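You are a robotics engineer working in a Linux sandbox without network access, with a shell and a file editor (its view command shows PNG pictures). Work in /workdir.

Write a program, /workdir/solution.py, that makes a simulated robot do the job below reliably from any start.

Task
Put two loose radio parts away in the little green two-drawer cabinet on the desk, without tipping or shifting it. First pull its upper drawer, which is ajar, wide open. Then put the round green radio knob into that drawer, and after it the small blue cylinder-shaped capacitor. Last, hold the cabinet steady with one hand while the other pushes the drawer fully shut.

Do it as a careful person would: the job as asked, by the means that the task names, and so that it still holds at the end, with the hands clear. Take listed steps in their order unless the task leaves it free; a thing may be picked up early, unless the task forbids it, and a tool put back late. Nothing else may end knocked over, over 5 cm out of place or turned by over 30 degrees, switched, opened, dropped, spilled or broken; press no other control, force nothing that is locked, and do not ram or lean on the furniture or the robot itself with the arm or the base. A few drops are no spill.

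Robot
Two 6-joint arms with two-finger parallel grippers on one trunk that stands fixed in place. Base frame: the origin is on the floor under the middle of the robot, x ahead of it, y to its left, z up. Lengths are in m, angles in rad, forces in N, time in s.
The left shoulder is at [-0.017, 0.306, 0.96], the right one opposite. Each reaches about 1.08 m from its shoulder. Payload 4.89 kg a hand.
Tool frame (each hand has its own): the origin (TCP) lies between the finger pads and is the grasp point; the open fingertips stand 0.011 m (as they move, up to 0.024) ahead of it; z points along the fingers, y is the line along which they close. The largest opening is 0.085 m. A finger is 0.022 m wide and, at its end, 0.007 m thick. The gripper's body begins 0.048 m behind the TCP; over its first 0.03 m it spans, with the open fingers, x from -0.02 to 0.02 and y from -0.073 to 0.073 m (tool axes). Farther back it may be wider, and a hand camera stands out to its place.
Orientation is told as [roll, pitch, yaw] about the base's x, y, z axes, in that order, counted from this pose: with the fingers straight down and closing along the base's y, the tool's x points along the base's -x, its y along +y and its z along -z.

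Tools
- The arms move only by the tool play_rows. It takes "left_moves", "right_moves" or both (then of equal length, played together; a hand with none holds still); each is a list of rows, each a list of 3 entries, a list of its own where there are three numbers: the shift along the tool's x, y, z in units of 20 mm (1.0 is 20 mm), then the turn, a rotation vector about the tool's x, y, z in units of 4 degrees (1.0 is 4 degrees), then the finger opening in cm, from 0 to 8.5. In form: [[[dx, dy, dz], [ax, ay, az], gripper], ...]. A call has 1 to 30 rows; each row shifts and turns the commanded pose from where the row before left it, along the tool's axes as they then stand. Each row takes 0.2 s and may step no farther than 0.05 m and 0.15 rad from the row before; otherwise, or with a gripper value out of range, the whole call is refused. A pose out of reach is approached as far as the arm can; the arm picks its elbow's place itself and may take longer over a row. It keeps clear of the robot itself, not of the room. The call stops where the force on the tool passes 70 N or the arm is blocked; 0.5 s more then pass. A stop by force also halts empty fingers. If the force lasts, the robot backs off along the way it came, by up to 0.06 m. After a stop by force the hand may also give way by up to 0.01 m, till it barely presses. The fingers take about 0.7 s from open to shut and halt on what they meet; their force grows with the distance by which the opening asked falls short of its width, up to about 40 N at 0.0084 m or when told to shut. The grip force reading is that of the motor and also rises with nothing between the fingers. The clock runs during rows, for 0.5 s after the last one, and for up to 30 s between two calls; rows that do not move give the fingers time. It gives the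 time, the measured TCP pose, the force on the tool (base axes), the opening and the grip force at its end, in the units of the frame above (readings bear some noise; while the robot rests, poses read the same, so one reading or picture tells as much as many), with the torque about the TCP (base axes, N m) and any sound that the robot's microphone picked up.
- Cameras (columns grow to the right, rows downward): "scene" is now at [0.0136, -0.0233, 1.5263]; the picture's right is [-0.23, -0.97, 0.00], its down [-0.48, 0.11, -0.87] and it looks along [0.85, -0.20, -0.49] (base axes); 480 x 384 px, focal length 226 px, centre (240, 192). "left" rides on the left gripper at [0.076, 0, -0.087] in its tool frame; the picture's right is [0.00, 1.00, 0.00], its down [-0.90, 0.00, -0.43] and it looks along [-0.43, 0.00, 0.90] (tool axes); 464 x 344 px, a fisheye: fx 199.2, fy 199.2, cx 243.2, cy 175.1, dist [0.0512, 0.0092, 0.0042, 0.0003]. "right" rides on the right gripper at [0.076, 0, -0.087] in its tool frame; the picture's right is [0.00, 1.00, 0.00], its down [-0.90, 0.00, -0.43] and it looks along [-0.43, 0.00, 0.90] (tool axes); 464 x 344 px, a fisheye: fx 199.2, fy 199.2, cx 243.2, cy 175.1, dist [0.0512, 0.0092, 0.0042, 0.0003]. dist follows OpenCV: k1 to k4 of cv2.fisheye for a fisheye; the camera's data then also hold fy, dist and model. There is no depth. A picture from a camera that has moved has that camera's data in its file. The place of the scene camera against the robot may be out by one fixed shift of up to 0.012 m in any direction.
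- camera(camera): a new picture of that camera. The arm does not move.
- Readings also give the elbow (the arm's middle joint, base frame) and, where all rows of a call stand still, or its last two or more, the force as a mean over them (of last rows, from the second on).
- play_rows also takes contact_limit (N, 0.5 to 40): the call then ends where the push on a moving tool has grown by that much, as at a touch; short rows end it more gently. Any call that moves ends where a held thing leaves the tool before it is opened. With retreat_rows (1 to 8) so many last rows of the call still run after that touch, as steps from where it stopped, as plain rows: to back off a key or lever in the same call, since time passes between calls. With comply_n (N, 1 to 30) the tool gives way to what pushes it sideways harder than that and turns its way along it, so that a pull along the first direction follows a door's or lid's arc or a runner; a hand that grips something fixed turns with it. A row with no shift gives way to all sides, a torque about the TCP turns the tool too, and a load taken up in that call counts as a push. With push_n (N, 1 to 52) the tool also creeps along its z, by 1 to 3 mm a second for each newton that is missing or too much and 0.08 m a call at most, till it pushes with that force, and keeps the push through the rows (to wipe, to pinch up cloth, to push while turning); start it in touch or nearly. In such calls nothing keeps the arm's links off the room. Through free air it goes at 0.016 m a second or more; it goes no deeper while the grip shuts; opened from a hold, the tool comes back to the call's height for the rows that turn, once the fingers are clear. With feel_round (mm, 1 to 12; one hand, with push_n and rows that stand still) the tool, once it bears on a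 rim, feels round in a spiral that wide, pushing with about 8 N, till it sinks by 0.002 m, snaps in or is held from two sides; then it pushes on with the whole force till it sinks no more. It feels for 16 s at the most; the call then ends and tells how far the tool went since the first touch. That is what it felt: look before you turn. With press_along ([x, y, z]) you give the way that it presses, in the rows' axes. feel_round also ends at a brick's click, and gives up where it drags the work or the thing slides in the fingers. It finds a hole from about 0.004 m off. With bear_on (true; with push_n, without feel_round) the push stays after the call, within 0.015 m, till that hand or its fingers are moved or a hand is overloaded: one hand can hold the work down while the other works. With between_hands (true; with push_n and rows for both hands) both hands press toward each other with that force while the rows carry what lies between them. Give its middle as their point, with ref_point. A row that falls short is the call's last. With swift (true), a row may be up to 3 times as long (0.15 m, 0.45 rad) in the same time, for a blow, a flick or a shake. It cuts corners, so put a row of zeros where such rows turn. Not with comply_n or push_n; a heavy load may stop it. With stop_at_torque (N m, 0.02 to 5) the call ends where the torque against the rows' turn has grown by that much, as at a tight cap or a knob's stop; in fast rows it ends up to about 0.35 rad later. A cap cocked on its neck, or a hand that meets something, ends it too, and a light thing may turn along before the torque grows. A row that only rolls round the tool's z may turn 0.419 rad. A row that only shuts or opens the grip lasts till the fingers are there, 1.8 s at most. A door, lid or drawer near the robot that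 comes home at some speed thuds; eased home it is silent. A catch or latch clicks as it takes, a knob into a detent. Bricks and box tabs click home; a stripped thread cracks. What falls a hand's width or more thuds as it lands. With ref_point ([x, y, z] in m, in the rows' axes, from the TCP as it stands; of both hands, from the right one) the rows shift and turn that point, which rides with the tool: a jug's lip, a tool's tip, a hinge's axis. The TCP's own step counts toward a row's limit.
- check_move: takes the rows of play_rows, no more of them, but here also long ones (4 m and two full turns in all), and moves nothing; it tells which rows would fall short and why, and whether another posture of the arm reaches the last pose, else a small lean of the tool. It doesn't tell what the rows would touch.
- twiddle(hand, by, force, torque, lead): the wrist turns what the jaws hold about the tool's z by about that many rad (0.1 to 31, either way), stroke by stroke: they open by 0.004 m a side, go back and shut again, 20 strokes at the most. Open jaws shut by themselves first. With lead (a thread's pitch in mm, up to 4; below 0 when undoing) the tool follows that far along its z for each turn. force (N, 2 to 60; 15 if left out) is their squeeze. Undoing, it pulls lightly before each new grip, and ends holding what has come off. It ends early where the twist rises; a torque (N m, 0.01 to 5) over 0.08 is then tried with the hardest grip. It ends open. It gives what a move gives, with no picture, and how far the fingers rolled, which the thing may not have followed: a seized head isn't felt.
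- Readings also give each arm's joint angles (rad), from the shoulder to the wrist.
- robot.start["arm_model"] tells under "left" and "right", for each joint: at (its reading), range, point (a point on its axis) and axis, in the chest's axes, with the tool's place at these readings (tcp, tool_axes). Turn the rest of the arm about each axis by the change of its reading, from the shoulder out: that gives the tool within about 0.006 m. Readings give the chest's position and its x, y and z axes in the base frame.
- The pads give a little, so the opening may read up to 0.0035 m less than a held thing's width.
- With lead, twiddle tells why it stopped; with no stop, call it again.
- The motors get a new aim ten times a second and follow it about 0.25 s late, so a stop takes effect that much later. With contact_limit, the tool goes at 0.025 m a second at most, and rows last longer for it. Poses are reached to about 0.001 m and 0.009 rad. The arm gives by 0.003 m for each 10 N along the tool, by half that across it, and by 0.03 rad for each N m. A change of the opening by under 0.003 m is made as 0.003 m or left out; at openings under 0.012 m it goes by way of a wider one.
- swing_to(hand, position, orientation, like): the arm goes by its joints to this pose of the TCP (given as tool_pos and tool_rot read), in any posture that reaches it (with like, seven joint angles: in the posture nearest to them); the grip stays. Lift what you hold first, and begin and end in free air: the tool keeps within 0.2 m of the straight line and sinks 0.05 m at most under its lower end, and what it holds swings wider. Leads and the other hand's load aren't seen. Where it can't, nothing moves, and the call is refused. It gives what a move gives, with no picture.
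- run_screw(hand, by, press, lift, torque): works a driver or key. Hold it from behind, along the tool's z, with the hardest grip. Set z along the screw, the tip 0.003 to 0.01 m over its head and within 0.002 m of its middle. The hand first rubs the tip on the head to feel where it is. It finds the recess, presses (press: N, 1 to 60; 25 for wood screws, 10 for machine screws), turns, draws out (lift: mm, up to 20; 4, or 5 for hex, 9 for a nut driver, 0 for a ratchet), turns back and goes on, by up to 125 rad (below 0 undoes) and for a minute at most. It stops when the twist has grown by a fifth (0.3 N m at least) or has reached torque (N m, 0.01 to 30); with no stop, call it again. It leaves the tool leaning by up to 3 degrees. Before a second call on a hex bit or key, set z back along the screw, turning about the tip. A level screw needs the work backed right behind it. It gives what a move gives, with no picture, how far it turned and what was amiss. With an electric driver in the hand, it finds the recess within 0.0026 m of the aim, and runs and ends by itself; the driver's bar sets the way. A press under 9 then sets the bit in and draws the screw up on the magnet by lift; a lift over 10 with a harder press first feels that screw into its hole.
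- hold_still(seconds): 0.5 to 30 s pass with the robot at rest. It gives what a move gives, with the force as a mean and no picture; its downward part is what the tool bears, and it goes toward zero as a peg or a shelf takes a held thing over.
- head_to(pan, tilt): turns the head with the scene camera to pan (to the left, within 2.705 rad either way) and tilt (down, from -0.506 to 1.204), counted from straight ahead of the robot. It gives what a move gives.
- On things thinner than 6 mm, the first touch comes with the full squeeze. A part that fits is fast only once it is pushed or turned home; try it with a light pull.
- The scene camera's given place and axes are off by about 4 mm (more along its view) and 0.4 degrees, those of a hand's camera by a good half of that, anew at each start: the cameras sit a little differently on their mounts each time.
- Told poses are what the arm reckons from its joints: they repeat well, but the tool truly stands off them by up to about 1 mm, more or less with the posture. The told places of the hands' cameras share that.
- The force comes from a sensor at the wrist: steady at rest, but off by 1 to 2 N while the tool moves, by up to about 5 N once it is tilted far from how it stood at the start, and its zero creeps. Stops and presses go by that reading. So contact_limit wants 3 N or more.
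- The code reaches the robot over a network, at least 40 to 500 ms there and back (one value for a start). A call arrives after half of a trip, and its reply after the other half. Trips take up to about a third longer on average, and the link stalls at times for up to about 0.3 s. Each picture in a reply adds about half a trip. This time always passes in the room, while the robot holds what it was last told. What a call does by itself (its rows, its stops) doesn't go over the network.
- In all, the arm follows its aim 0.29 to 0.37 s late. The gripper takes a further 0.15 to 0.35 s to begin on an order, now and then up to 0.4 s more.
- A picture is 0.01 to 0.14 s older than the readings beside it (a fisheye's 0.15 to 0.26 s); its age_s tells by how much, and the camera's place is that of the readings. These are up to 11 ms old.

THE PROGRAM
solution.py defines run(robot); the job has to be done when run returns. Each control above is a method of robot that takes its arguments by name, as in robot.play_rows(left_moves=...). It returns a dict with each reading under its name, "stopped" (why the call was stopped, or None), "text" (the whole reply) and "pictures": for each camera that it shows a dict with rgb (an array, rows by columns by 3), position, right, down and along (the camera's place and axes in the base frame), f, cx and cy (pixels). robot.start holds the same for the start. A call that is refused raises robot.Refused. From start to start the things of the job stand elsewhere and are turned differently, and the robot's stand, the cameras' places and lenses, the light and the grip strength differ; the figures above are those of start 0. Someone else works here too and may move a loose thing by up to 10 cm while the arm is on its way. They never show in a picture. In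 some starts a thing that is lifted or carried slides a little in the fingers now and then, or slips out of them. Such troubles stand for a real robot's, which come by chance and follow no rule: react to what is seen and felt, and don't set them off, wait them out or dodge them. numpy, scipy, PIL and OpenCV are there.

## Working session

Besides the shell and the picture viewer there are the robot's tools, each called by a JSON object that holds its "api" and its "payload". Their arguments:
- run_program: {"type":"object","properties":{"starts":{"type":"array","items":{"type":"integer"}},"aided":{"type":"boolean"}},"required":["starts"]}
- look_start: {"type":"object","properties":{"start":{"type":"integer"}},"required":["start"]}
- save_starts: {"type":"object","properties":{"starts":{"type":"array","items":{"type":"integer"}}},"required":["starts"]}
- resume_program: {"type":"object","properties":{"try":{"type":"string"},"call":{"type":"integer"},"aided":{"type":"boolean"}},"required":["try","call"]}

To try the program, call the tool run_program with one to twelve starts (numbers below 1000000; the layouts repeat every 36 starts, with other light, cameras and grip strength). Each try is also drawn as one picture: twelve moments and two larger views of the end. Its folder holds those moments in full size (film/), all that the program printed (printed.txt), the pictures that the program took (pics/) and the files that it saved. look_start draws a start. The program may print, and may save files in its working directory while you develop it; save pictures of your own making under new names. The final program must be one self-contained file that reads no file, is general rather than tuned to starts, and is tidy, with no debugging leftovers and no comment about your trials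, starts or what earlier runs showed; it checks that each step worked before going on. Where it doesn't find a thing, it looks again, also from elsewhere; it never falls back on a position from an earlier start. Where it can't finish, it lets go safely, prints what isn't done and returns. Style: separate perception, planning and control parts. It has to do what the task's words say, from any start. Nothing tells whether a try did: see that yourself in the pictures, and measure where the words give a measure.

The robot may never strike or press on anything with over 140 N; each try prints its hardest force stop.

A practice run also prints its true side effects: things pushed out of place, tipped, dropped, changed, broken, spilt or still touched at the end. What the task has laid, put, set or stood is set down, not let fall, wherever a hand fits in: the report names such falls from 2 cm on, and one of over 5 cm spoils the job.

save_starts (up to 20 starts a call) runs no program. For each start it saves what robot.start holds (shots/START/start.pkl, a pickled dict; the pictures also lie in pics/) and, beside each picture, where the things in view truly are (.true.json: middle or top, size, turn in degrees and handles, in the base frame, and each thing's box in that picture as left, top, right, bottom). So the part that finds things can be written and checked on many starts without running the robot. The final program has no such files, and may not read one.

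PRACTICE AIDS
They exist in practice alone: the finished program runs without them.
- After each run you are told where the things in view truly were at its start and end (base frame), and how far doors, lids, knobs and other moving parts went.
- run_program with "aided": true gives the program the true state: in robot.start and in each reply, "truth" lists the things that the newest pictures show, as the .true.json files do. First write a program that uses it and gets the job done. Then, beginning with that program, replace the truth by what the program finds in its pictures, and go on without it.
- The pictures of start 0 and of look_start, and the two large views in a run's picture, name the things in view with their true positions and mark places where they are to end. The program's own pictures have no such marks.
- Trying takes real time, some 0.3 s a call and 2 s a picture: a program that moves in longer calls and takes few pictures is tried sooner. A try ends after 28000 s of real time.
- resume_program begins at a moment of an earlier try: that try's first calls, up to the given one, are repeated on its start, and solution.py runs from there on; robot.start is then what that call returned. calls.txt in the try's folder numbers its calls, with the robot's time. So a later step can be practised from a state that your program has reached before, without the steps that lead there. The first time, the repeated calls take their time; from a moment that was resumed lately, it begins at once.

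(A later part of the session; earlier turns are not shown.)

View /workdir/v/a.png

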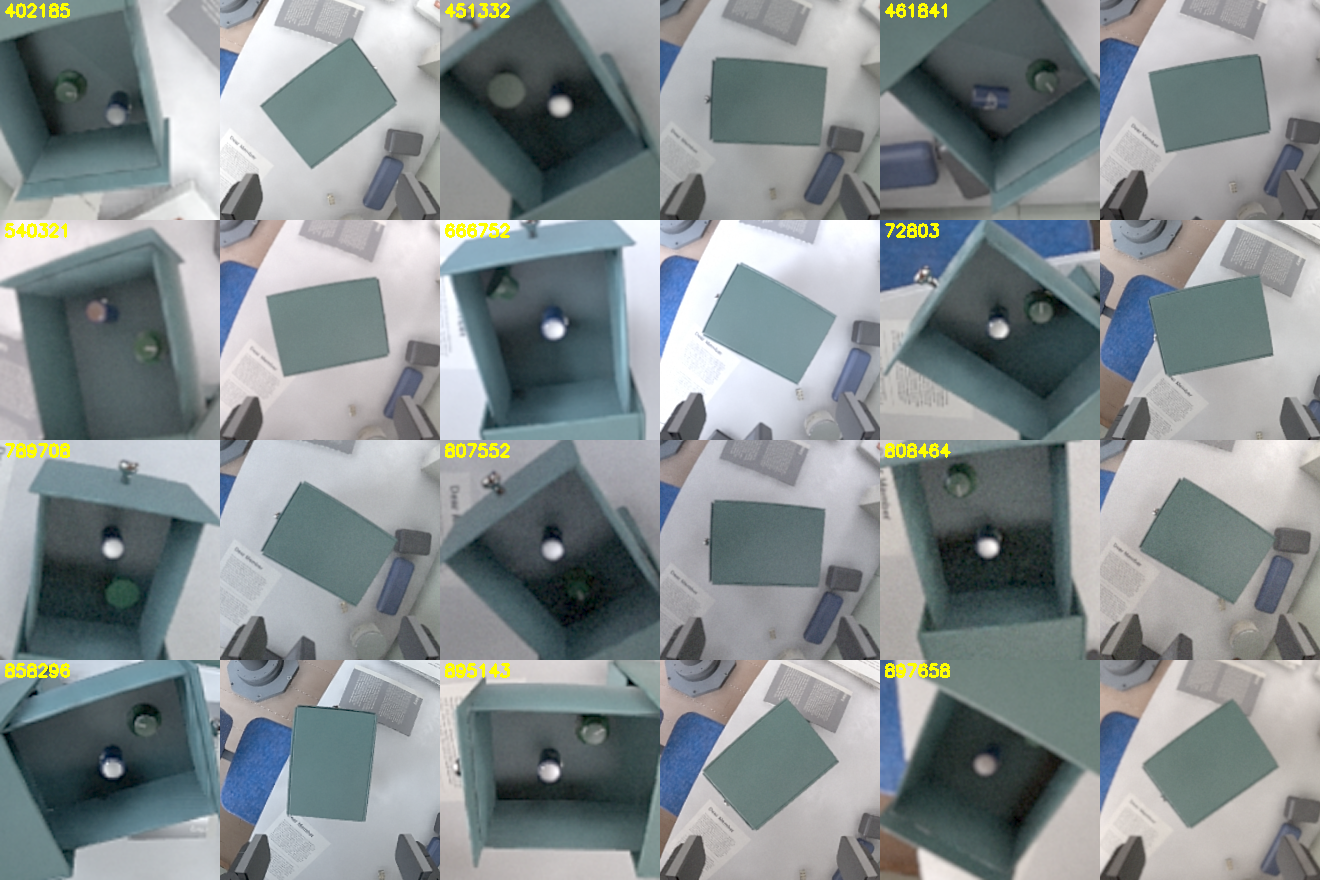

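View /workdir/runs/035_start72803/film.png

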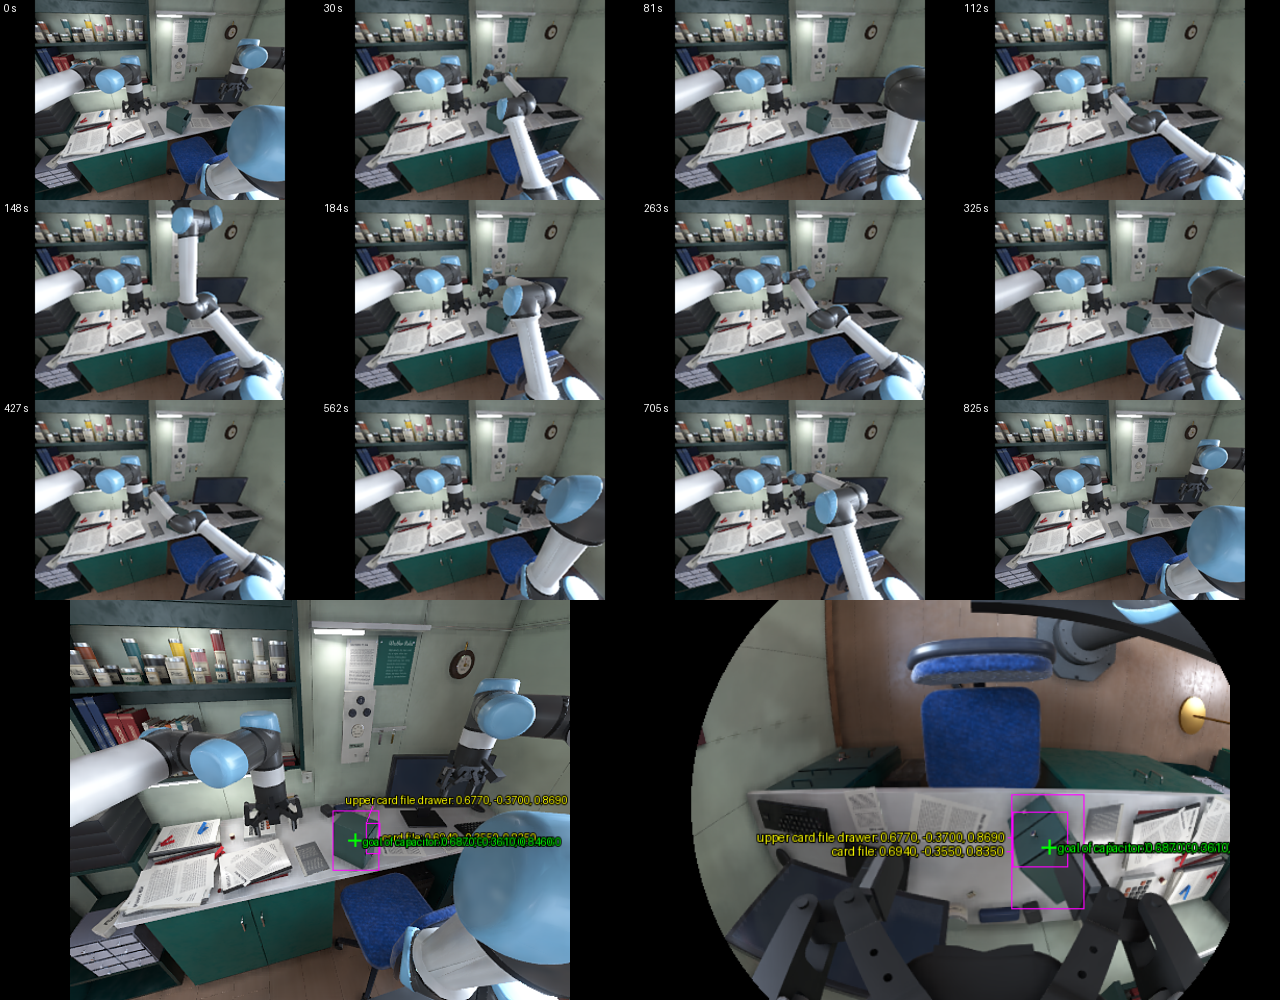

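```bash
cd /workdir; sed -n 1,420p solution.py
```

```text
"""Put the radio knob and the capacitor away in the upper drawer of the little green cabinet.

Parts: measures, geometry, perception, planning, control, and the job that ties them together.
Lengths are in m, angles in rad, forces in N.
"""
from collections import namedtuple
from contextlib import contextmanager
from copy import copy
from functools import lru_cache
from itertools import combinations, dropwhile, product

import cv2
import numpy as np
from scipy.optimize import least_squares
from scipy.spatial.transform import Rotation

# ======================================================================================
# Measures
# ======================================================================================

HANDS = ("right", "left")
OTHER = {"right": "left", "left": "right"}
UP = np.array([0.0, 0.0, 1.0])
FULLY_OPEN = 0.085
EYE = np.array([0.076, 0.0, -0.087])       # a hand's camera, in the tool's frame
GAZE = np.array([-0.24, 0.0, 0.97])        # the middle of what it sees past the fingers
KNOWN_MOUNT, LOOSE_MOUNT = (1e-5, 1e-5), (0.0013, 0.003)     # how far such a camera may be shifted and turned
DESK_HEIGHT = 0.735

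# The desk's frame is found in the pictures: x runs from the front edge to the wall, y to the
# left from the cupboard's inner end, z up from the top. Boxes are (low corner, high corner).
WORK_AREA = np.array([[0.022, -0.62], [0.56, 0.34]])     # the part of the top that is within the arms' reach
KEEP_OUT = np.array([
    [[0.562, -1.50, -0.70], [1.000, 1.500, 2.000]],    # wall
    [[0.515, -1.50, 0.170], [1.000, 1.500, 2.000]],    # its fittings
    [[0.335, 0.072, 0.345], [0.600, 0.900, 2.000]],    # shelves
    [[0.275, -0.42, 0.000], [0.335, -0.355, 0.415]],   # monitor, which stands askew, in three pieces
    [[0.250, -0.53, 0.000], [0.320, -0.420, 0.415]],
    [[0.165, -0.90, 0.000], [0.350, -0.530, 0.415]],
    [[0.418, -0.118, 0.00], [0.515, -0.038, 0.045]],   # paperweight
    [[0.442, -0.275, 0.00], [0.510, -0.118, 0.036]],   # spectacle case
    [[0.425, -0.480, 0.00], [0.515, -0.310, 0.070]],   # tin and oddments
    [[0.408, 0.112, 0.000], [0.522, 0.174, 0.152]],    # carton
    [[0.325, 0.250, 0.000], [0.600, 0.900, 0.040]],    # adding machine and trays
    [[0.420, 0.250, 0.000], [0.600, 0.900, 0.080]],
    [[0.000, 0.225, 0.000], [0.290, 0.900, 0.022]],    # piles of paper
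    [[-0.45, -0.50, -0.70], [-0.200, 0.000, 0.095]],   # back of the chair
])
WEIGHT_PLACE, WEIGHT_YAW = (0.465, -0.077, 0.0), 0.35    # the paperweight, which serves as a landmark
WEIGHT_SHAPE = np.array([[[-0.043, -0.027, 0.0], [0.043, 0.027, 0.043]]])

# The cabinet's frame: x is the way its drawers come out, z up from the desk, origin under its middle.
HALF_LENGTH, HALF_WIDTH, CABINET_TOP = 0.080, 0.060, 0.200
FRONT_INNER, FRONT_OUTER, FRONT_HALF, FRONT_FOOT, FRONT_TOP = 0.082, 0.085, 0.0585, 0.103, 0.195
TRAY_HALF, TRAY_FLOOR, TRAY_RIM = 0.050, 0.111, 0.177
TRAVEL, AJAR, TRAY_BACK = 0.116, 0.025, -0.060
HOLLOW_BODY = np.array([                   # the body, less the mouth in which the open drawer's rear end stays
    [[-HALF_LENGTH, -HALF_WIDTH, 0.0], [0.05, HALF_WIDTH, CABINET_TOP]],
    [[0.05, -HALF_WIDTH, 0.0], [HALF_LENGTH, HALF_WIDTH, TRAY_FLOOR]],
    [[0.05, -HALF_WIDTH, FRONT_TOP], [HALF_LENGTH, HALF_WIDTH, CABINET_TOP]],
    [[0.05, TRAY_HALF, 0.0], [HALF_LENGTH, HALF_WIDTH, CABINET_TOP]],
    [[0.05, -HALF_WIDTH, 0.0], [HALF_LENGTH, -TRAY_HALF, CABINET_TOP]]])

# A kind of part: its outline as stacked cylinders (radius, foot, top), the width at which it is gripped,
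# how far over its foot the fingertips take it, how much of its colour a view shows, how well its outline
# must overlap that colour, the upward share of its axis in each way that it can rest (the usual one first),
# and how unlikely it is to lie on something (per m).
Kind = namedtuple("Kind", "name cylinders grip_width tip_height shown_area least_overlap rests height_cost")
KNOB = Kind("knob", ((0.014, 0, 0.005), (0.0095, 0.005, 0.017)), 0.019, 0.0065, 4.5e-4, 0.38, (1, -0.3, -0.92), 8)
CAPACITOR = Kind("capacitor", ((0.009, 0, 0.028),), 0.018, 0.010, 2.5e-4, 0.25, (1, 0), 2)
KINDS = (KNOB, CAPACITOR)


class Trouble(Exception):
    """A step did not work out."""


# ======================================================================================
# Geometry
# ======================================================================================

def unit(v):
    return v / np.linalg.norm(v, axis=-1, keepdims=True)


def dot(a, b):
    return (a * b).sum(-1)


def level(angle):
    """The horizontal unit vector of a heading."""
    return np.stack([np.cos(angle), np.sin(angle), np.zeros_like(angle)], -1)


def grid(low, high, counts):
    """Evenly spread points that fill a box."""
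    return np.array(list(product(*map(np.linspace, low, high, counts))))


def box_edges(box):
    corners = np.array(list(product(*box.T)))
    return [(a, b) for a, b in combinations(corners, 2) if np.count_nonzero(a != b) == 1]


def box_distance(points, boxes):
    """Signed distance from each point to the nearest box."""
    x, y, z = np.moveaxis(points, -1, 0).astype(np.float32, order="C")
    nearest = np.full(x.shape, np.inf, np.float32)
    for low, high in np.float32(boxes):
        a, b, c = (np.maximum(lo - v, v - hi) for v, lo, hi in zip((x, y, z), low, high))
        outside = np.sqrt(np.maximum(a, 0) ** 2 + np.maximum(b, 0) ** 2 + np.maximum(c, 0) ** 2)
        np.minimum(nearest, outside + np.minimum(np.maximum(np.maximum(a, b), c), 0), out=nearest)
    return nearest


def ball_gap(balls, others):
    """The least gap between two sets of balls (centres, radii); the first may be many sets."""
    a, b = np.float32(balls[0]), np.float32(others[0])
    squares = dot(a, a)[..., None] + dot(b, b)[..., None, :] - 2 * a @ np.swapaxes(b, -1, -2)
    return ((np.sqrt(np.abs(squares)) - np.float32(others[1])).min(-1) - balls[1]).min(-1)


def join_balls(sets):
    return np.concatenate([centres for centres, _ in sets], -2), np.concatenate([radii for _, radii in sets])


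def cast(origin, rays, boxes):
    """How far each ray goes until it meets a box (inf for none), and a number for the face it meets."""
    steps = (boxes - origin) / np.where(np.abs(rays) < 1e-9, 1e-9, rays)[:, None, None]
    enter, leave = steps.min(2), steps.max(2).min(2)
    reach = np.where((enter.max(2) < leave) & (leave > 0), enter.max(2), np.inf)
    first, each = reach.argmin(1), np.arange(len(rays))
    distance = reach[each, first]
    return distance, np.where(np.isinf(distance), -1, 3 * first + enter[each, first].argmax(1))


def search(cost, low, high, rng, count=1500, rounds=9):
    """Minimise a cost that rates many trials at once: sample widely, then ever nearer the best."""
    low, high = np.asarray(low, float), np.asarray(high, float)
    trials = rng.uniform(low, high, (count, len(low)))
    costs = cost(trials)
    for spread in np.geomspace(0.1, 0.004, rounds):
        best = np.argsort(costs)[:max(10, int(count * spread / 4))]
        parents, one, another = trials[rng.choice(best, (3, count // 4))]
        size, blind = rng.uniform(0.1, 1.2, (len(parents), 1)), rng.random((len(parents), 1)) < 0.5
        step = np.where(blind, rng.normal(size=parents.shape) * spread * (high - low), one - another)
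        children = np.clip(parents + size * step, low, high)
        trials, costs = np.r_[trials[best], children], np.r_[costs[best], cost(children)]
    return trials[costs.argmin()], costs.min()


class Frame:
    """A frame on the desk's top, turned about the vertical."""

    def __init__(self, x, y, yaw):
        self.origin, self.yaw = np.array([x, y, DESK_HEIGHT]), yaw
        self.axes = np.stack([level(yaw), level(yaw + np.pi / 2), UP], -1)

    def to_base(self, points):
        return self.origin + np.asarray(points) @ self.axes.T

    def to_local(self, points):
        return (points - self.origin) @ self.axes

    def pose(self, point, axes):
        """A tool's pose given in this frame, in the base frame."""
        return Pose(self.to_base(point), self.axes @ axes)

    def depth(self, origin, rays, boxes):
        """How far rays in the base frame go until they meet boxes given in this frame."""
        return cast(self.to_local(origin), rays @ self.axes, boxes)[0]


class Cabinet(Frame):
    """The cabinet's place and how far its upper drawer is out."""

    def __init__(self, x, y, yaw, slide):
        super().__init__(x, y, yaw)
        self.slide, self.outward = slide, self.axes[:, 0]
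        self.state = np.array([x, y, yaw, slide])
        end = FRONT_INNER + slide
        self.body = np.array([
            [[-HALF_LENGTH, -HALF_WIDTH, 0], [HALF_LENGTH, HALF_WIDTH, CABINET_TOP]],
            [[HALF_LENGTH, -FRONT_HALF, 0.004], [FRONT_OUTER, FRONT_HALF, 0.097]]])
        self.front = np.array([[[end, -FRONT_HALF, FRONT_FOOT], [FRONT_OUTER + slide, FRONT_HALF, FRONT_TOP]]])
        self.walls = np.array([
            [[0.07, TRAY_HALF, TRAY_FLOOR], [end, TRAY_HALF + 0.002, TRAY_RIM]],
            [[0.07, -TRAY_HALF - 0.002, TRAY_FLOOR], [end, -TRAY_HALF, TRAY_RIM]],
            [[end - 0.003, -TRAY_HALF, TRAY_FLOOR], [end, TRAY_HALF, TRAY_RIM]]])
        self.floor = np.array([[[0.07, -TRAY_HALF - 0.002, 0.107], [end, TRAY_HALF + 0.002, TRAY_FLOOR]]])
        self.handles = np.array([[[FRONT_OUTER + out, -0.007, z - 0.007], [0.104 + out, 0.007, z + 0.007]]
                                 for out, z in ((0, 0.049), (slide, 0.148))])
        self.sheets = np.r_[self.body, self.front, self.walls, self.floor]
        self.boxes = np.r_[self.sheets, self.handles]
        self.screens = np.r_[HOLLOW_BODY, self.sheets[1:]]
        self.tray = np.array([[TRAY_BACK + slide, -TRAY_HALF, TRAY_FLOOR], [end, TRAY_HALF, TRAY_RIM]])
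        self.middle = self.to_base([slide / 2, 0, CABINET_TOP])
        self.landmarks = self.to_base(grid([-0.03, -HALF_WIDTH, 0], [end, HALF_WIDTH, 0], (3, 2, 1)) + CABINET_TOP * UP)

    def slid(self, slide):
        return Cabinet(*self.state[:3], slide)

    def offset_from(self, other):
        """The most that a corner of the body or the drawer's front differs between two findings."""
        def corners(c):
            return c.to_base(grid([-HALF_LENGTH, -HALF_WIDTH, 0], [FRONT_OUTER + c.slide, HALF_WIDTH, 0], (2, 2, 1)))
        return np.linalg.norm(corners(self) - corners(other), axis=1).max()

    def holds(self, point):
        return box_distance(self.to_local(point), [self.tray]) < 0


class Part(namedtuple("Part", "kind centre axis")):
    """A loose part: the middle of its outline and the direction from its foot to its top."""

    @property
    def radius(self):
        return self.kind.cylinders[0][0]

    @property
    def height(self):
        return self.kind.cylinders[-1][2]

    @property
    def bulk(self):
        """Radius of a ball that stands in for it."""
        return max(self.radius, self.height / 2) + 0.001

    @property
    def lying(self):
        return abs(self.axis[2]) < 0.1

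    def depth(self, rise):
        """How far it reaches under its middle when its axis has this upward share."""
        return np.max([rise * (self.height / 2 - end) + radius * np.sqrt(np.clip(1 - rise ** 2, 0, 1))
                       for radius, *ends in self.kind.cylinders for end in ends], 0)

    @property
    def foot(self):
        return self.centre[2] - self.depth(self.axis[2])

    @property
    def top(self):
        return self.centre[2] + self.depth(-self.axis[2])


class Pose(namedtuple("Pose", "point axes")):
    """The tool's point and its axes (as columns); either may hold many."""

    def moved(self, shift):
        return Pose(self.point + shift, self.axes)

    def turn(self, direction):
        """A direction given in the tool's frame, in the base frame."""
        return self.axes @ direction

    def carry(self, points):
        """Points given in the tool's frame, in the base frame."""
        return self.point[..., None, :] + points @ np.swapaxes(self.axes, -1, -2)


def orient(yaw, roll, pitch):
    """Tool axes from fingers-down: pitch leans it about the closing line, roll tips that line."""
    return Rotation.from_euler("ZXY", np.stack([yaw, roll, pitch], -1)).as_matrix() * [-1, 1, -1]


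def fingertip(opening):
    """How far ahead of the tool's point the fingertips are; they swing forward as they close."""
    return np.sqrt(0.0575 ** 2 - (opening / 2 - 0.0057) ** 2) - 0.033


Gripper = namedtuple("Gripper", "centres radii side blade rough_centres rough_radii")


@lru_cache
def gripper(opening):
    """The hand as balls in the tool's frame, finely and roughly. Marked: each ball's finger, and the fingers' ends."""
    half, tip = opening / 2, fingertip(opening)
    crank = 0.68 - 0.8 * opening / FULLY_OPEN
    inner, outer = (half + 0.0075, tip - 0.0445), (half + 0.0255, tip - 0.051)
    elbow = (0.0306 + 0.0317 * np.cos(crank), -0.083 + 0.0317 * np.sin(crank))
    bars = [((half + 0.0007, tip - 0.0007), (half + 0.0063, tip - 0.0007), 2, (-0.0103, 0.0103), 0.001),
            ((half + 0.0036, tip - 0.0036), (half + 0.0036, tip - 0.034), 6, (-0.0074, 0.0, 0.0074), 0.0037),
            ((half + 0.0080, tip - 0.0120), (half + 0.0090, tip - 0.036), 5, (0.0,), 0.0052),
            (inner, outer, 3, (-0.0075, 0.0075), 0.0065),
            (outer, elbow, 7, (-0.0075, 0.0075), 0.0065),
            (inner, (0.0132, -0.077), 5, (-0.013, 0.013), 0.007),
            (elbow, (0.0306, -0.083), 3, (0.0,), 0.011)]
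    balls = [(x, side * y, z, radius, side, bar)
             for side in (-1, 1) for bar, (start, end, count, across, radius) in enumerate(bars)
             for y, z in np.linspace(start, end, count) for x in across]
    housing = [(0, 0, -0.135, 0.053), (0, 0, -0.160, 0.050), (0.060, 0, -0.103, 0.021), (0.082, 0, -0.100, 0.020)]
    face = [(*ring * level(angle)[:2], z, radius)
            for count, ring, z, radius in ((24, 0.05, -0.0855, 0.003), (12, 0.032, -0.103, 0.021))
            for angle in np.linspace(0, 2 * np.pi, count, endpoint=False)]
    balls = np.array(balls + [(*ball, 0, len(bars)) for ball in housing + face])
    rough = np.array(housing + [(0, 0, -0.105, 0.055)] + [(0, side * y, z, 0.02) for side in (-1, 1)
                                                          for y, z in ((half, tip - 0.012), inner, outer, elbow)])
    return Gripper(balls[:, :3], balls[:, 3], balls[:, 4], balls[:, 5] <= 2, rough[:, :3], rough[:, 3])


class Arm:
    """Kinematics of one arm, with its lengths taken from the robot's model.

    As a rule its elbow is up and its forearm lies on the outer side of the hand. Turned over, the shoulder
    faces backward and the arm reaches over its own head, which brings the forearm to the inner side.
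    """

    # For either posture: each joint's lowest and highest angle, and how far it should stay inside of them.
    RANGE = np.array([[-1.3, -1.0, 0.0, 0.3, 0.3, -3.0], [1.7, 1.9, 2.7, 3.7, 2.85, 3.0], [0.15] * 6])
    RANGE_OVER = np.array([[-2.96, -1.658, 0.0, 2.4, 0.3, -3.0], [-1.9, -0.7, 2.7, 4.72, 2.85, 3.0],
                           [0.05, 0.025] + [0.15] * 4])
    # The joints on the way from the one posture to the other.
    TURNING_OVER = np.array([[*joints, np.pi / 2, 0.0] for joints in (
        (-0.5, -0.2, 1.3, 1.3), (-2.7, -0.25, 0.9, 2.0), (-2.7, -0.7, 0.9, 2.0), (-2.7, -1.2, 0.9, 4.0))])

    def __init__(self, model, chest):
        points, axes = np.array(model["point"]), np.array(model["axis"])

        def apart(i, j, axis):
            return np.linalg.norm(np.cross(points[j] - points[i], axis))

        self.side, self.base = np.sign(axes[0, 2]), points[0] + chest
        self.upper, self.fore, self.neck = apart(1, 3, axes[1]), apart(3, 4, axes[1]), apart(5, 6, axes[6])
        self.offset = abs((points[5] - points[0]) @ axes[1])
        self.tool = abs((model["tcp"] - points[5]) @ axes[6])

    def is_over(self, joints):
        _, lift, bend, nod, _, _ = np.moveaxis(joints, -1, 0)
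        return self.upper * np.sin(lift) + self.fore * np.sin(lift + bend) + self.neck * np.cos(lift + bend - nod) < 0

    def room(self, joints):
        """How far the joints, but for the elbow, are from their limits, as a share of what is wanted."""
        usual, over = (np.delete(np.minimum(joints - low, high - joints) / wanted, 2, -1).min(-1)
                       for low, high, wanted in (self.RANGE, self.RANGE_OVER))
        return np.where(self.is_over(joints), over, usual)

    def forward(self, joints):
        """The tool's pose, and the links as balls (centres, radii)."""
        pan, lift, bend, nod, turn, spin = np.moveaxis(joints, -1, 0)[..., None]
        out = level(self.side * pan[..., 0])
        inward = self.side * np.cross(UP, out)

        def leaning(angle):
            return np.sin(angle) * out + np.cos(angle) * UP

        elbow = self.base + self.upper * leaning(lift)
        wrist = elbow + self.fore * leaning(lift + bend)
        neck = leaning(lift + bend - nod + np.pi / 2)
        knuckle = wrist + self.offset * inward
        head = knuckle + self.neck * neck
        z = np.cos(turn) * inward - np.sin(turn) * leaning(lift + bend - nod)
        x = -np.cos(spin) * neck - self.side * np.sin(spin) * np.cross(z, neck)
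        links = [((self.base + elbow) / 2 + 0.138 * inward, elbow + 0.138 * inward, 5, 0.06),
                 (elbow, elbow + 0.07 * inward, 2, 0.06), (elbow, wrist, 14, 0.04),
                 (wrist - 0.005 * inward, wrist, 1, 0.065), (wrist + 0.03 * inward, knuckle, 5, 0.042),
                 (knuckle - 0.015 * neck, knuckle, 1, 0.052), (knuckle + 0.02 * neck, head + 0.01 * neck, 4, 0.042),
                 (head - 0.02 * z, head + 0.09 * z, 5, 0.042)]
        centres = np.stack([a + (b - a) * t for a, b, count, _ in links for t in np.linspace(0, 1, count)], -2)
        radii = np.concatenate([np.full(count, radius) for _, _, count, radius in links])
        return Pose(head + self.tool * z, np.stack([x, np.cross(z, x), z], -1)), (centres, radii)

    def inverse(self, pose, over=False):
        """The joints for a pose, and the reach that is left over (below 0: out of reach)."""
        x, z = pose.axes[..., 0], pose.axes[..., 2]
        head = pose.point - self.tool * z - self.base
        swing = np.arcsin(np.clip(self.offset / np.hypot(head[..., 0], head[..., 1]), -1, 1))
        heading = np.arctan2(head[..., 1], head[..., 0]) - self.side * (np.pi - swing if over else swing)
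        out = level(heading)
        droop = np.arctan2(-dot(z, out), -z[..., 2]) - 2 * np.pi * over
        neck = np.cos(droop)[..., None] * out - np.sin(droop)[..., None] * UP
        ahead, above = dot(head - self.neck * neck, out), (head - self.neck * neck)[..., 2]
        span = np.hypot(ahead, above)
        bend = np.arccos(np.clip((span ** 2 - self.upper ** 2 - self.fore ** 2) / (2 * self.upper * self.fore), -1, 1))
        lift = np.arctan2(ahead, above) - np.arctan2(self.fore * np.sin(bend), self.upper + self.fore * np.cos(bend))
        turn = np.arccos(np.clip(dot(z, self.side * np.cross(UP, out)), -1, 1))
        spin = np.arctan2(-self.side * dot(x, np.cross(z, neck)), -dot(x, neck))
        joints = np.stack([self.side * heading, lift, bend, lift + bend - droop, turn, spin], -1)
        return joints, self.upper + self.fore - span

    def hoist(self, joints, spot, height):
        """The tool's pose once the shoulder alone has brought a spot of the tool to a height."""
        offset = self.forward(joints)[0].carry(spot[..., None, :])[..., 0, :] - self.base
        ahead, above = dot(offset, level(self.side * joints[..., 0])), offset[..., 2]
        lift = np.sign(ahead) * np.arccos(np.clip((height - self.base[2]) / np.hypot(ahead, above), -1, 1))
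        return self.forward(joints + (lift - np.arctan2(ahead, above))[..., None] * np.eye(6)[1])[0]

    def balls(self, joints, opening, rough=False):
        """Links and hand together as (centres, radii)."""
        pose, links = self.forward(joints)
        hand = gripper(opening)
        centres, radii = (hand.rough_centres, hand.rough_radii) if rough else (hand.centres, hand.radii)
        return join_balls([links, (pose.carry(centres), radii)])


# ======================================================================================
# Perception
# ======================================================================================

def ramp(value, start, end):
    """0 up to start, 1 from end on."""
    return np.clip((value - start) / (end - start), 0, 1)


class View:
    """One picture with its camera, its colour classes, and the robot's own parts that may hide things."""

    def __init__(self, picture, balls):
        self.origin = np.array(picture["position"], float)
        self.axes = np.array([picture["right"], picture["down"], picture["along"]], float)
        self.focal = np.array([picture["f"], picture.get("fy", picture["f"])])
        self.middle = np.array([picture["cx"], picture["cy"]])
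        self.lens = np.r_[picture["dist"][::-1], 1.0] if picture.get("model") == "fisheye" else None
        self.rgb = cv2.GaussianBlur(np.float32(picture["rgb"]), (0, 0), 0.7)
        apart = np.linalg.norm(balls[0] - self.origin, axis=1) > balls[1] + 0.025
        self.balls = balls[0][apart], balls[1][apart]

        # Colours are taken against the brightest pixels, which are desk and paper.
        logs = np.log(self.rgb + 8)
        darkest = self.rgb.min(2)
```

```bash
cd /workdir; cat knobs.json | head -c 2500; echo; for s in $(sed -n 1,3p draw.txt); do echo -n "$((s%36)) "; done; echo; for s in $(sed -n 4,5p draw.txt); do echo -n "$((s%36)) "; done
```

```text
{"3": [0.94, -0.358, 0.743], "8": [0.859, -0.32, 0.743], "9": [1.014, -0.191, 0.743], "11": [1.104, -0.233, 0.743], "12": [1.066, -0.173, 0.743], "13": [0.948, -0.286, 0.743], "14": [1.132, -0.211, 0.743], "17": [0.926, -0.132, 0.743], "21": [0.884, -0.274, 0.743], "22": [1.08, -0.251, 0.743], "26": [1.049, -0.191, 0.743], "33": [1.008, -0.388, 0.743], "6": [1.041, 0.201, 0.743]}
2 30 13 18 14 7 24 32 7 29 3 3 27 4 22 21 8 19 11 26 19 11 21 20 34 0 0 3 12 33 20 32 11 12 33 29 
9 30 29 24 12 1 29 12 7 31 1 28 22 6 21 3 2 33 19 23 31 16 14 19 
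```

```bash
cd /workdir; tail -28 runs/035_start72803/calls.txt | cut -c1-220; for d in runs/035_*; do echo -n "$(basename $d): "; grep -c bear_on $d/calls.txt; done; cat t_far.py t_drag.py | head -90
```

```text
317 747.9 s play_rows
318 750.3 s play_rows
319 751.2 s play_rows
320 753.7 s play_rows
321 758.1 s play_rows
322 758.2 s camera
323 765.9 s play_rows
324 770.2 s play_rows
325 775.1 s play_rows
326 775.2 s camera
327 777.5 s play_rows
328 780.9 s play_rows
329 783.5 s play_rows
330 783.6 s camera
331 788.2 s play_rows
332 794.9 s play_rows
333 796.1 s play_rows
334 800.7 s play_rows
335 801.8 s play_rows
336 803.7 s play_rows
337 804.6 s play_rows
338 806.1 s play_rows
339 810.6 s play_rows
340 814.7 s play_rows
341 814.7 s camera
342 820.5 s play_rows
343 820.6 s camera
344 824.9 s play_rows
035_start402185: 0
035_start451332: 0
035_start461841: 0
035_start540321: 0
035_start666752: 0
035_start72803: 0
035_start789708: 0
035_start807552: 0
035_start808464: 0
035_start858296: 0
035_start895143: 0
035_start897658: 0
from dev import *
import lay,sys
S=load(); rng=np.random.default_rng(0)
for s in map(int,sys.argv[1:]):
    d=start(s); arms=mk_arms(S,d); T=lay.layout(s); f=lay.desk_true(s)
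    W=S.World(); W.desk=S.Frame(*lay.to_base(f,[0,-.253,0])[:2],f[2]); part=S.Part(S.KNOB,np.array(T['radio knob']['centre']),S.UP)
    P=S.Planner(arms,W,rng); no=(np.full((1,3),9.),np.zeros(1))
    for slide in (.025,.113):
        W.cabinet=true_cab(S,T).slid(slide)
        for h in S.HANDS if s==32 else ['right']:
            g=P.plan(h,S.Grasp(part),no); print(s,slide,h,'c%.1f m%.2f'%(g.cost,g.margin),np.degrees(g.choice[:3]).round(),g.choice[3:].round(3),why(P,g,no))
import t_plan as T,sys,numpy as np,time
S=T.S
from built import *
def worst(p,W,P):
    a=P.arms['right']; h=gripper(p.motion.opening); o=[]
    for i,pose in enumerate(p.motion.path(p.choice,W)):
        B=W.desk.to_local(pose.carry(h.centres)); d=np.array([box_distance(B,KEEP_OUT[k:k+1])-h.radii for k in range(len(KEEP_OUT))])
        k,b=np.unravel_index(d.argmin(),d.shape); o.append((round(d.min()*1e3,1),i,int(k),h.centres[b].round(3)))
    return min(o,key=lambda x:x[0])
if __name__=='__main__':
  for s in map(int,sys.argv[1:]):
    W,P,rest=T.setup(s); a=P.arms['right']
    for over in (True,):
        for o in Touch.OPENINGS:
            t=time.time(); p=P.plan('right',Drag(o,W.parts[S.KNOB],a,over),rest['left'])
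            pa=p.motion.path(p.choice,W); j=a.inverse(pa[4],over)[0]; e=p.motion.trail(pa)[-1]
            print(s,'over' if over else 'norm',p.motion.opening,T.D(p),p.choice.round(3),j.round(2),W.desk.to_local(e)[:2].round(2),'r%.2f'%np.linalg.norm(e-a.base),'%.0fs'%(time.time()-t),worst(p,W,P),flush=True)
```

{"api": "look_start", "payload": {"start": 9}}

```text
time_s: 0.0
left_tool_pos: [0.3831, 0.0658, 1.2215]
left_tool_rot: [0.002, 0.0, 0.0]
left_force: [0.0, 0.0, 0.0]
left_torque: [0.0, 0.0, 0.0]
left_width: 0.0853
left_grip_force: 0.0
left_joint angles: [0.548, -0.054, 0.0, 1.421, 1.367, 1.573, 0.55]
left_elbow: [0.036, 0.4261, 1.384]
right_tool_pos: [0.4766, -0.2955, 1.2035]
right_tool_rot: [0.0, 0.0, 0.0]
right_force: [0.0, 0.0, 0.0]
right_torque: [0.0, 0.0, 0.0]
right_width: 0.0853
right_grip_force: 0.0
right_joint angles: [-0.023, -0.173, 0.0, 1.571, 1.4, 1.571, -0.023]
right_elbow: [-0.0132, -0.411, 1.3791]
chest position: [-0.0001, -0.0001, 0.96]
chest axes: [[1.0, 0.0, 0.0], [0.0, 1.0, 0.0], [0.0, 0.0, 1.0]]
head pan, tilt: [0.072, 0.717]
pictures: runs/036_start9/pics/000_scene.png, runs/036_start9/pics/000_right.png, runs/036_start9/pics/000_left.png
```

{"api": "look_start", "payload": {"start": 14}}

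```text
time_s: 0.0
left_tool_pos: [0.3869, -0.0311, 1.2225]
left_tool_rot: [0.0, 0.0, 0.0]
left_force: [0.0, 0.0, 0.0]
left_torque: [0.0, 0.0, 0.0]
left_width: 0.0851
left_grip_force: 0.2
left_joint angles: [0.7, 0.136, 0.0, 1.22, 1.356, 1.571, 0.7]
left_elbow: [0.1001, 0.3771, 1.3809]
right_tool_pos: [0.3225, -0.4592, 1.1948]
right_tool_rot: [-0.005, -0.003, -0.002]
right_force: [0.0, 0.0, 0.0]
right_torque: [0.0, 0.0, 0.0]
right_width: 0.0851
right_grip_force: 0.0
right_joint angles: [-0.675, -0.607, 0.0, 1.847, 1.244, 1.573, -0.674]
right_elbow: [-0.1249, -0.2627, 1.309]
chest position: [-0.0, 0.0002, 0.96]
chest axes: [[1.0, -0.0002, 0.0], [0.0002, 1.0, 0.0], [0.0, 0.0, 1.0]]
head pan, tilt: [-0.325, 0.614]
pictures: runs/037_start14/pics/000_scene.png, runs/037_start14/pics/000_right.png, runs/037_start14/pics/000_left.png
```

```bash
cd /workdir; python - <<'E'
import cv2,numpy as np
rows=[]
for d in ('036_start9','037_start14'):
    ims=[cv2.imread(f'runs/{d}/pics/000_{c}.png') for c in ('scene','right')]
    rows.append(np.hstack([cv2.resize(i,(700,540),interpolation=cv2.INTER_CUBIC) for i in ims]))
cv2.imwrite('v/a.png',np.vstack(rows))
# the pictures taken while the cabinet is held, just before the push
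import glob
ims=[]
for r in sorted(glob.glob('runs/035_*')):
    P=sorted(glob.glob(r+'/pics/*.png'))
    ims.append(cv2.putText(cv2.resize(cv2.imread(P[-3]),(348,258)),r[14:]+' '+P[-3].split('/')[-1][:-4],(4,16),0,0.5,(0,255,255),2))
cv2.imwrite('v/b.png',np.vstack([np.hstack(ims[i:i+4]) for i in range(0,12,4)]))
E
cat t_plan.py; cat lay.py | head -60
```

```text
from dev import *
import lay,time,sys,json,os
S=load(); rng=np.random.default_rng(0)
NOB=(np.full((1,3),9.),np.zeros(1))
def D(p,o=None): return '%s c%.1f m%.1f %2.0fd %s'%(p.hand[0],p.cost,p.margin,np.degrees(S.lean(p.motion.path(p.choice,W)[-1])),why(P,p,NOB))
def setup(s):
    global W,P,rest
    d=start(s); arms=mk_arms(S,d); T=lay.layout(s); f=lay.desk_true(s)
    W=S.World(S.Frame(*lay.to_base(f,[0,-.253,0])[:2],f[2]),true_cab(S,T))
    extra=json.load(open('knobs.json')) if os.path.exists('knobs.json') else {}
    k=extra.get(str(s)) or T.get('radio knob',{}).get('centre')
    if k: W.parts[S.KNOB]=S.Part(S.KNOB,np.array(k),S.UP)
    W.parts[S.CAPACITOR]=S.Part(S.CAPACITOR,W.desk.to_base([.145,.103,.020]),S.UP)
    P=S.Planner(arms,W,rng); rest={h:arms[h].balls(np.delete(d[h+'_joint angles'],2),.085,True) for h in arms}
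    return W,P,rest
if __name__=='__main__':
  for s in map(int,sys.argv[1:]):
    t=time.time(); setup(s); o=[]
    pr=P.plan_pair([S.Pull()],-.025); o.append('PULL '+(' | '.join(map(D,pr)) if pr else 'NONE'))
    W.cabinet=W.cabinet.slid(.112)
    for k in list(W.parts):
        part=W.parts[k]; opts=[]; bad=[]
        for h in S.HANDS:
            g=P.plan_any(h,[S.Grasp(part,o) for o in S.Grasp.OPENINGS],rest[S.OTHER[h]])
            if g.margin<.4: bad.append(D(g)); continue
            held=g.motion.held_part(g.motion.path(g.choice,W)[-1])
            res=None
            if k is S.KNOB:
                last=min((P.plan(x,S.SetDown(S.Part(S.CAPACITOR,.02*S.UP,-S.UP),.018),rest[S.OTHER[x]]) for x in S.HANDS),key=lambda p:p.cost)
                res=last.motion.room(last.motion.path(last.choice,W)[1])
            pl=P.plan(h,S.SetDown(held,reserved=res),rest[S.OTHER[h]]); opts.append((g.cost+pl.cost,g,pl,held))
        if not opts:
            W.cabinet=W.cabinet.slid(.025); g=min((P.plan_any(h,[S.Grasp(part,o) for o in S.Grasp.OPENINGS],rest[S.OTHER[h]]) for h in S.HANDS),key=lambda p:p.cost)
            o.append(k.name+' NONE %s; ajar: %s'%(W.desk.to_local(part.centre)[:2].round(3),D(g))); W.cabinet=W.cabinet.slid(.112); del W.parts[k]; continue
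        _,g,pl,held=min(opts,key=lambda x:x[0]); dn=pl.motion.path(pl.choice,W)[1]; txt=k.name[:4]+' '+D(g)+' > '+D(pl)
        W.parts[k]=S.Part(k,dn.carry(held.centre[None])[0],dn.turn(held.axis))
        o.append(txt+' %s'%(W.cabinet.to_local(W.parts[k].centre)[:2].round(3)))
    pr=P.plan_pair([S.Push(o,0.) for o in S.Touch.OPENINGS],.025); o.append('PUSH '+(' | '.join(map(D,pr)) if pr else 'NONE'))
    print(s,'%.0fs'%(time.time()-t),*o,sep='  ',flush=True)
import json,pickle,numpy as np
def layout(s):
    T={}
    for c in ['scene','right','left']:
        for t in json.load(open(f'/workdir/shots/{s}/pics/000_{c}.true.json'))['things']:
            T[t['name']]=t
    return T
if __name__=='__main__':
  for s in range(36):
    T=layout(s); c=np.array(T['card file']['centre'][:2]); y=np.radians(T['card file']['yaw']-90); a=np.array([np.cos(y),np.sin(y)]); b=np.array([-a[1],a[0]])
    cs=[c+i*.08*a+j*.06*b for i in(-1,1) for j in(-1,1)]
    L=np.array([.06,.42]);R=np.array([.06,-.42])
    k=T.get('radio knob'); 
    print(s,'head %4d'%np.degrees(np.arctan2(a[1],a[0])),'L ctr %.3f near %.3f'%(np.linalg.norm(c-L),min(np.linalg.norm(p-L) for p in cs)),'R ctr %.3f handle_open R %.3f L %.3f'%(np.linalg.norm(c-R),np.linalg.norm(c+.213*a-R),np.linalg.norm(c+.213*a-L)), ('knob R %.3f L %.3f  cabframe %.3f %.3f'%(np.linalg.norm(k['centre'][:2]-R),np.linalg.norm(k['centre'][:2]-L),(k['centre'][:2]-c)@a,(k['centre'][:2]-c)@b)) if k else '')
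def desk_true(s):
    T=layout(s%36)
    if s%36==0: c,y=[.78,-.15],-90
    elif s%36==6: c,y=[.763,.197],-45
    else: c,y=T['capacitor']['centre'][:2],T['capacitor']['yaw']
    th=np.radians(y+90); R=np.array([[np.cos(th),-np.sin(th)],[np.sin(th),np.cos(th)]])
    return np.r_[np.array(c)-R@[.145,-.15],th]
def to_base(f,P):
    P=np.array(P,float); c,s=np.cos(f[2]),np.sin(f[2])
    return np.stack([f[0]+c*P[...,0]-s*P[...,1],f[1]+s*P[...,0]+c*P[...,1],P[...,2]],-1)
```

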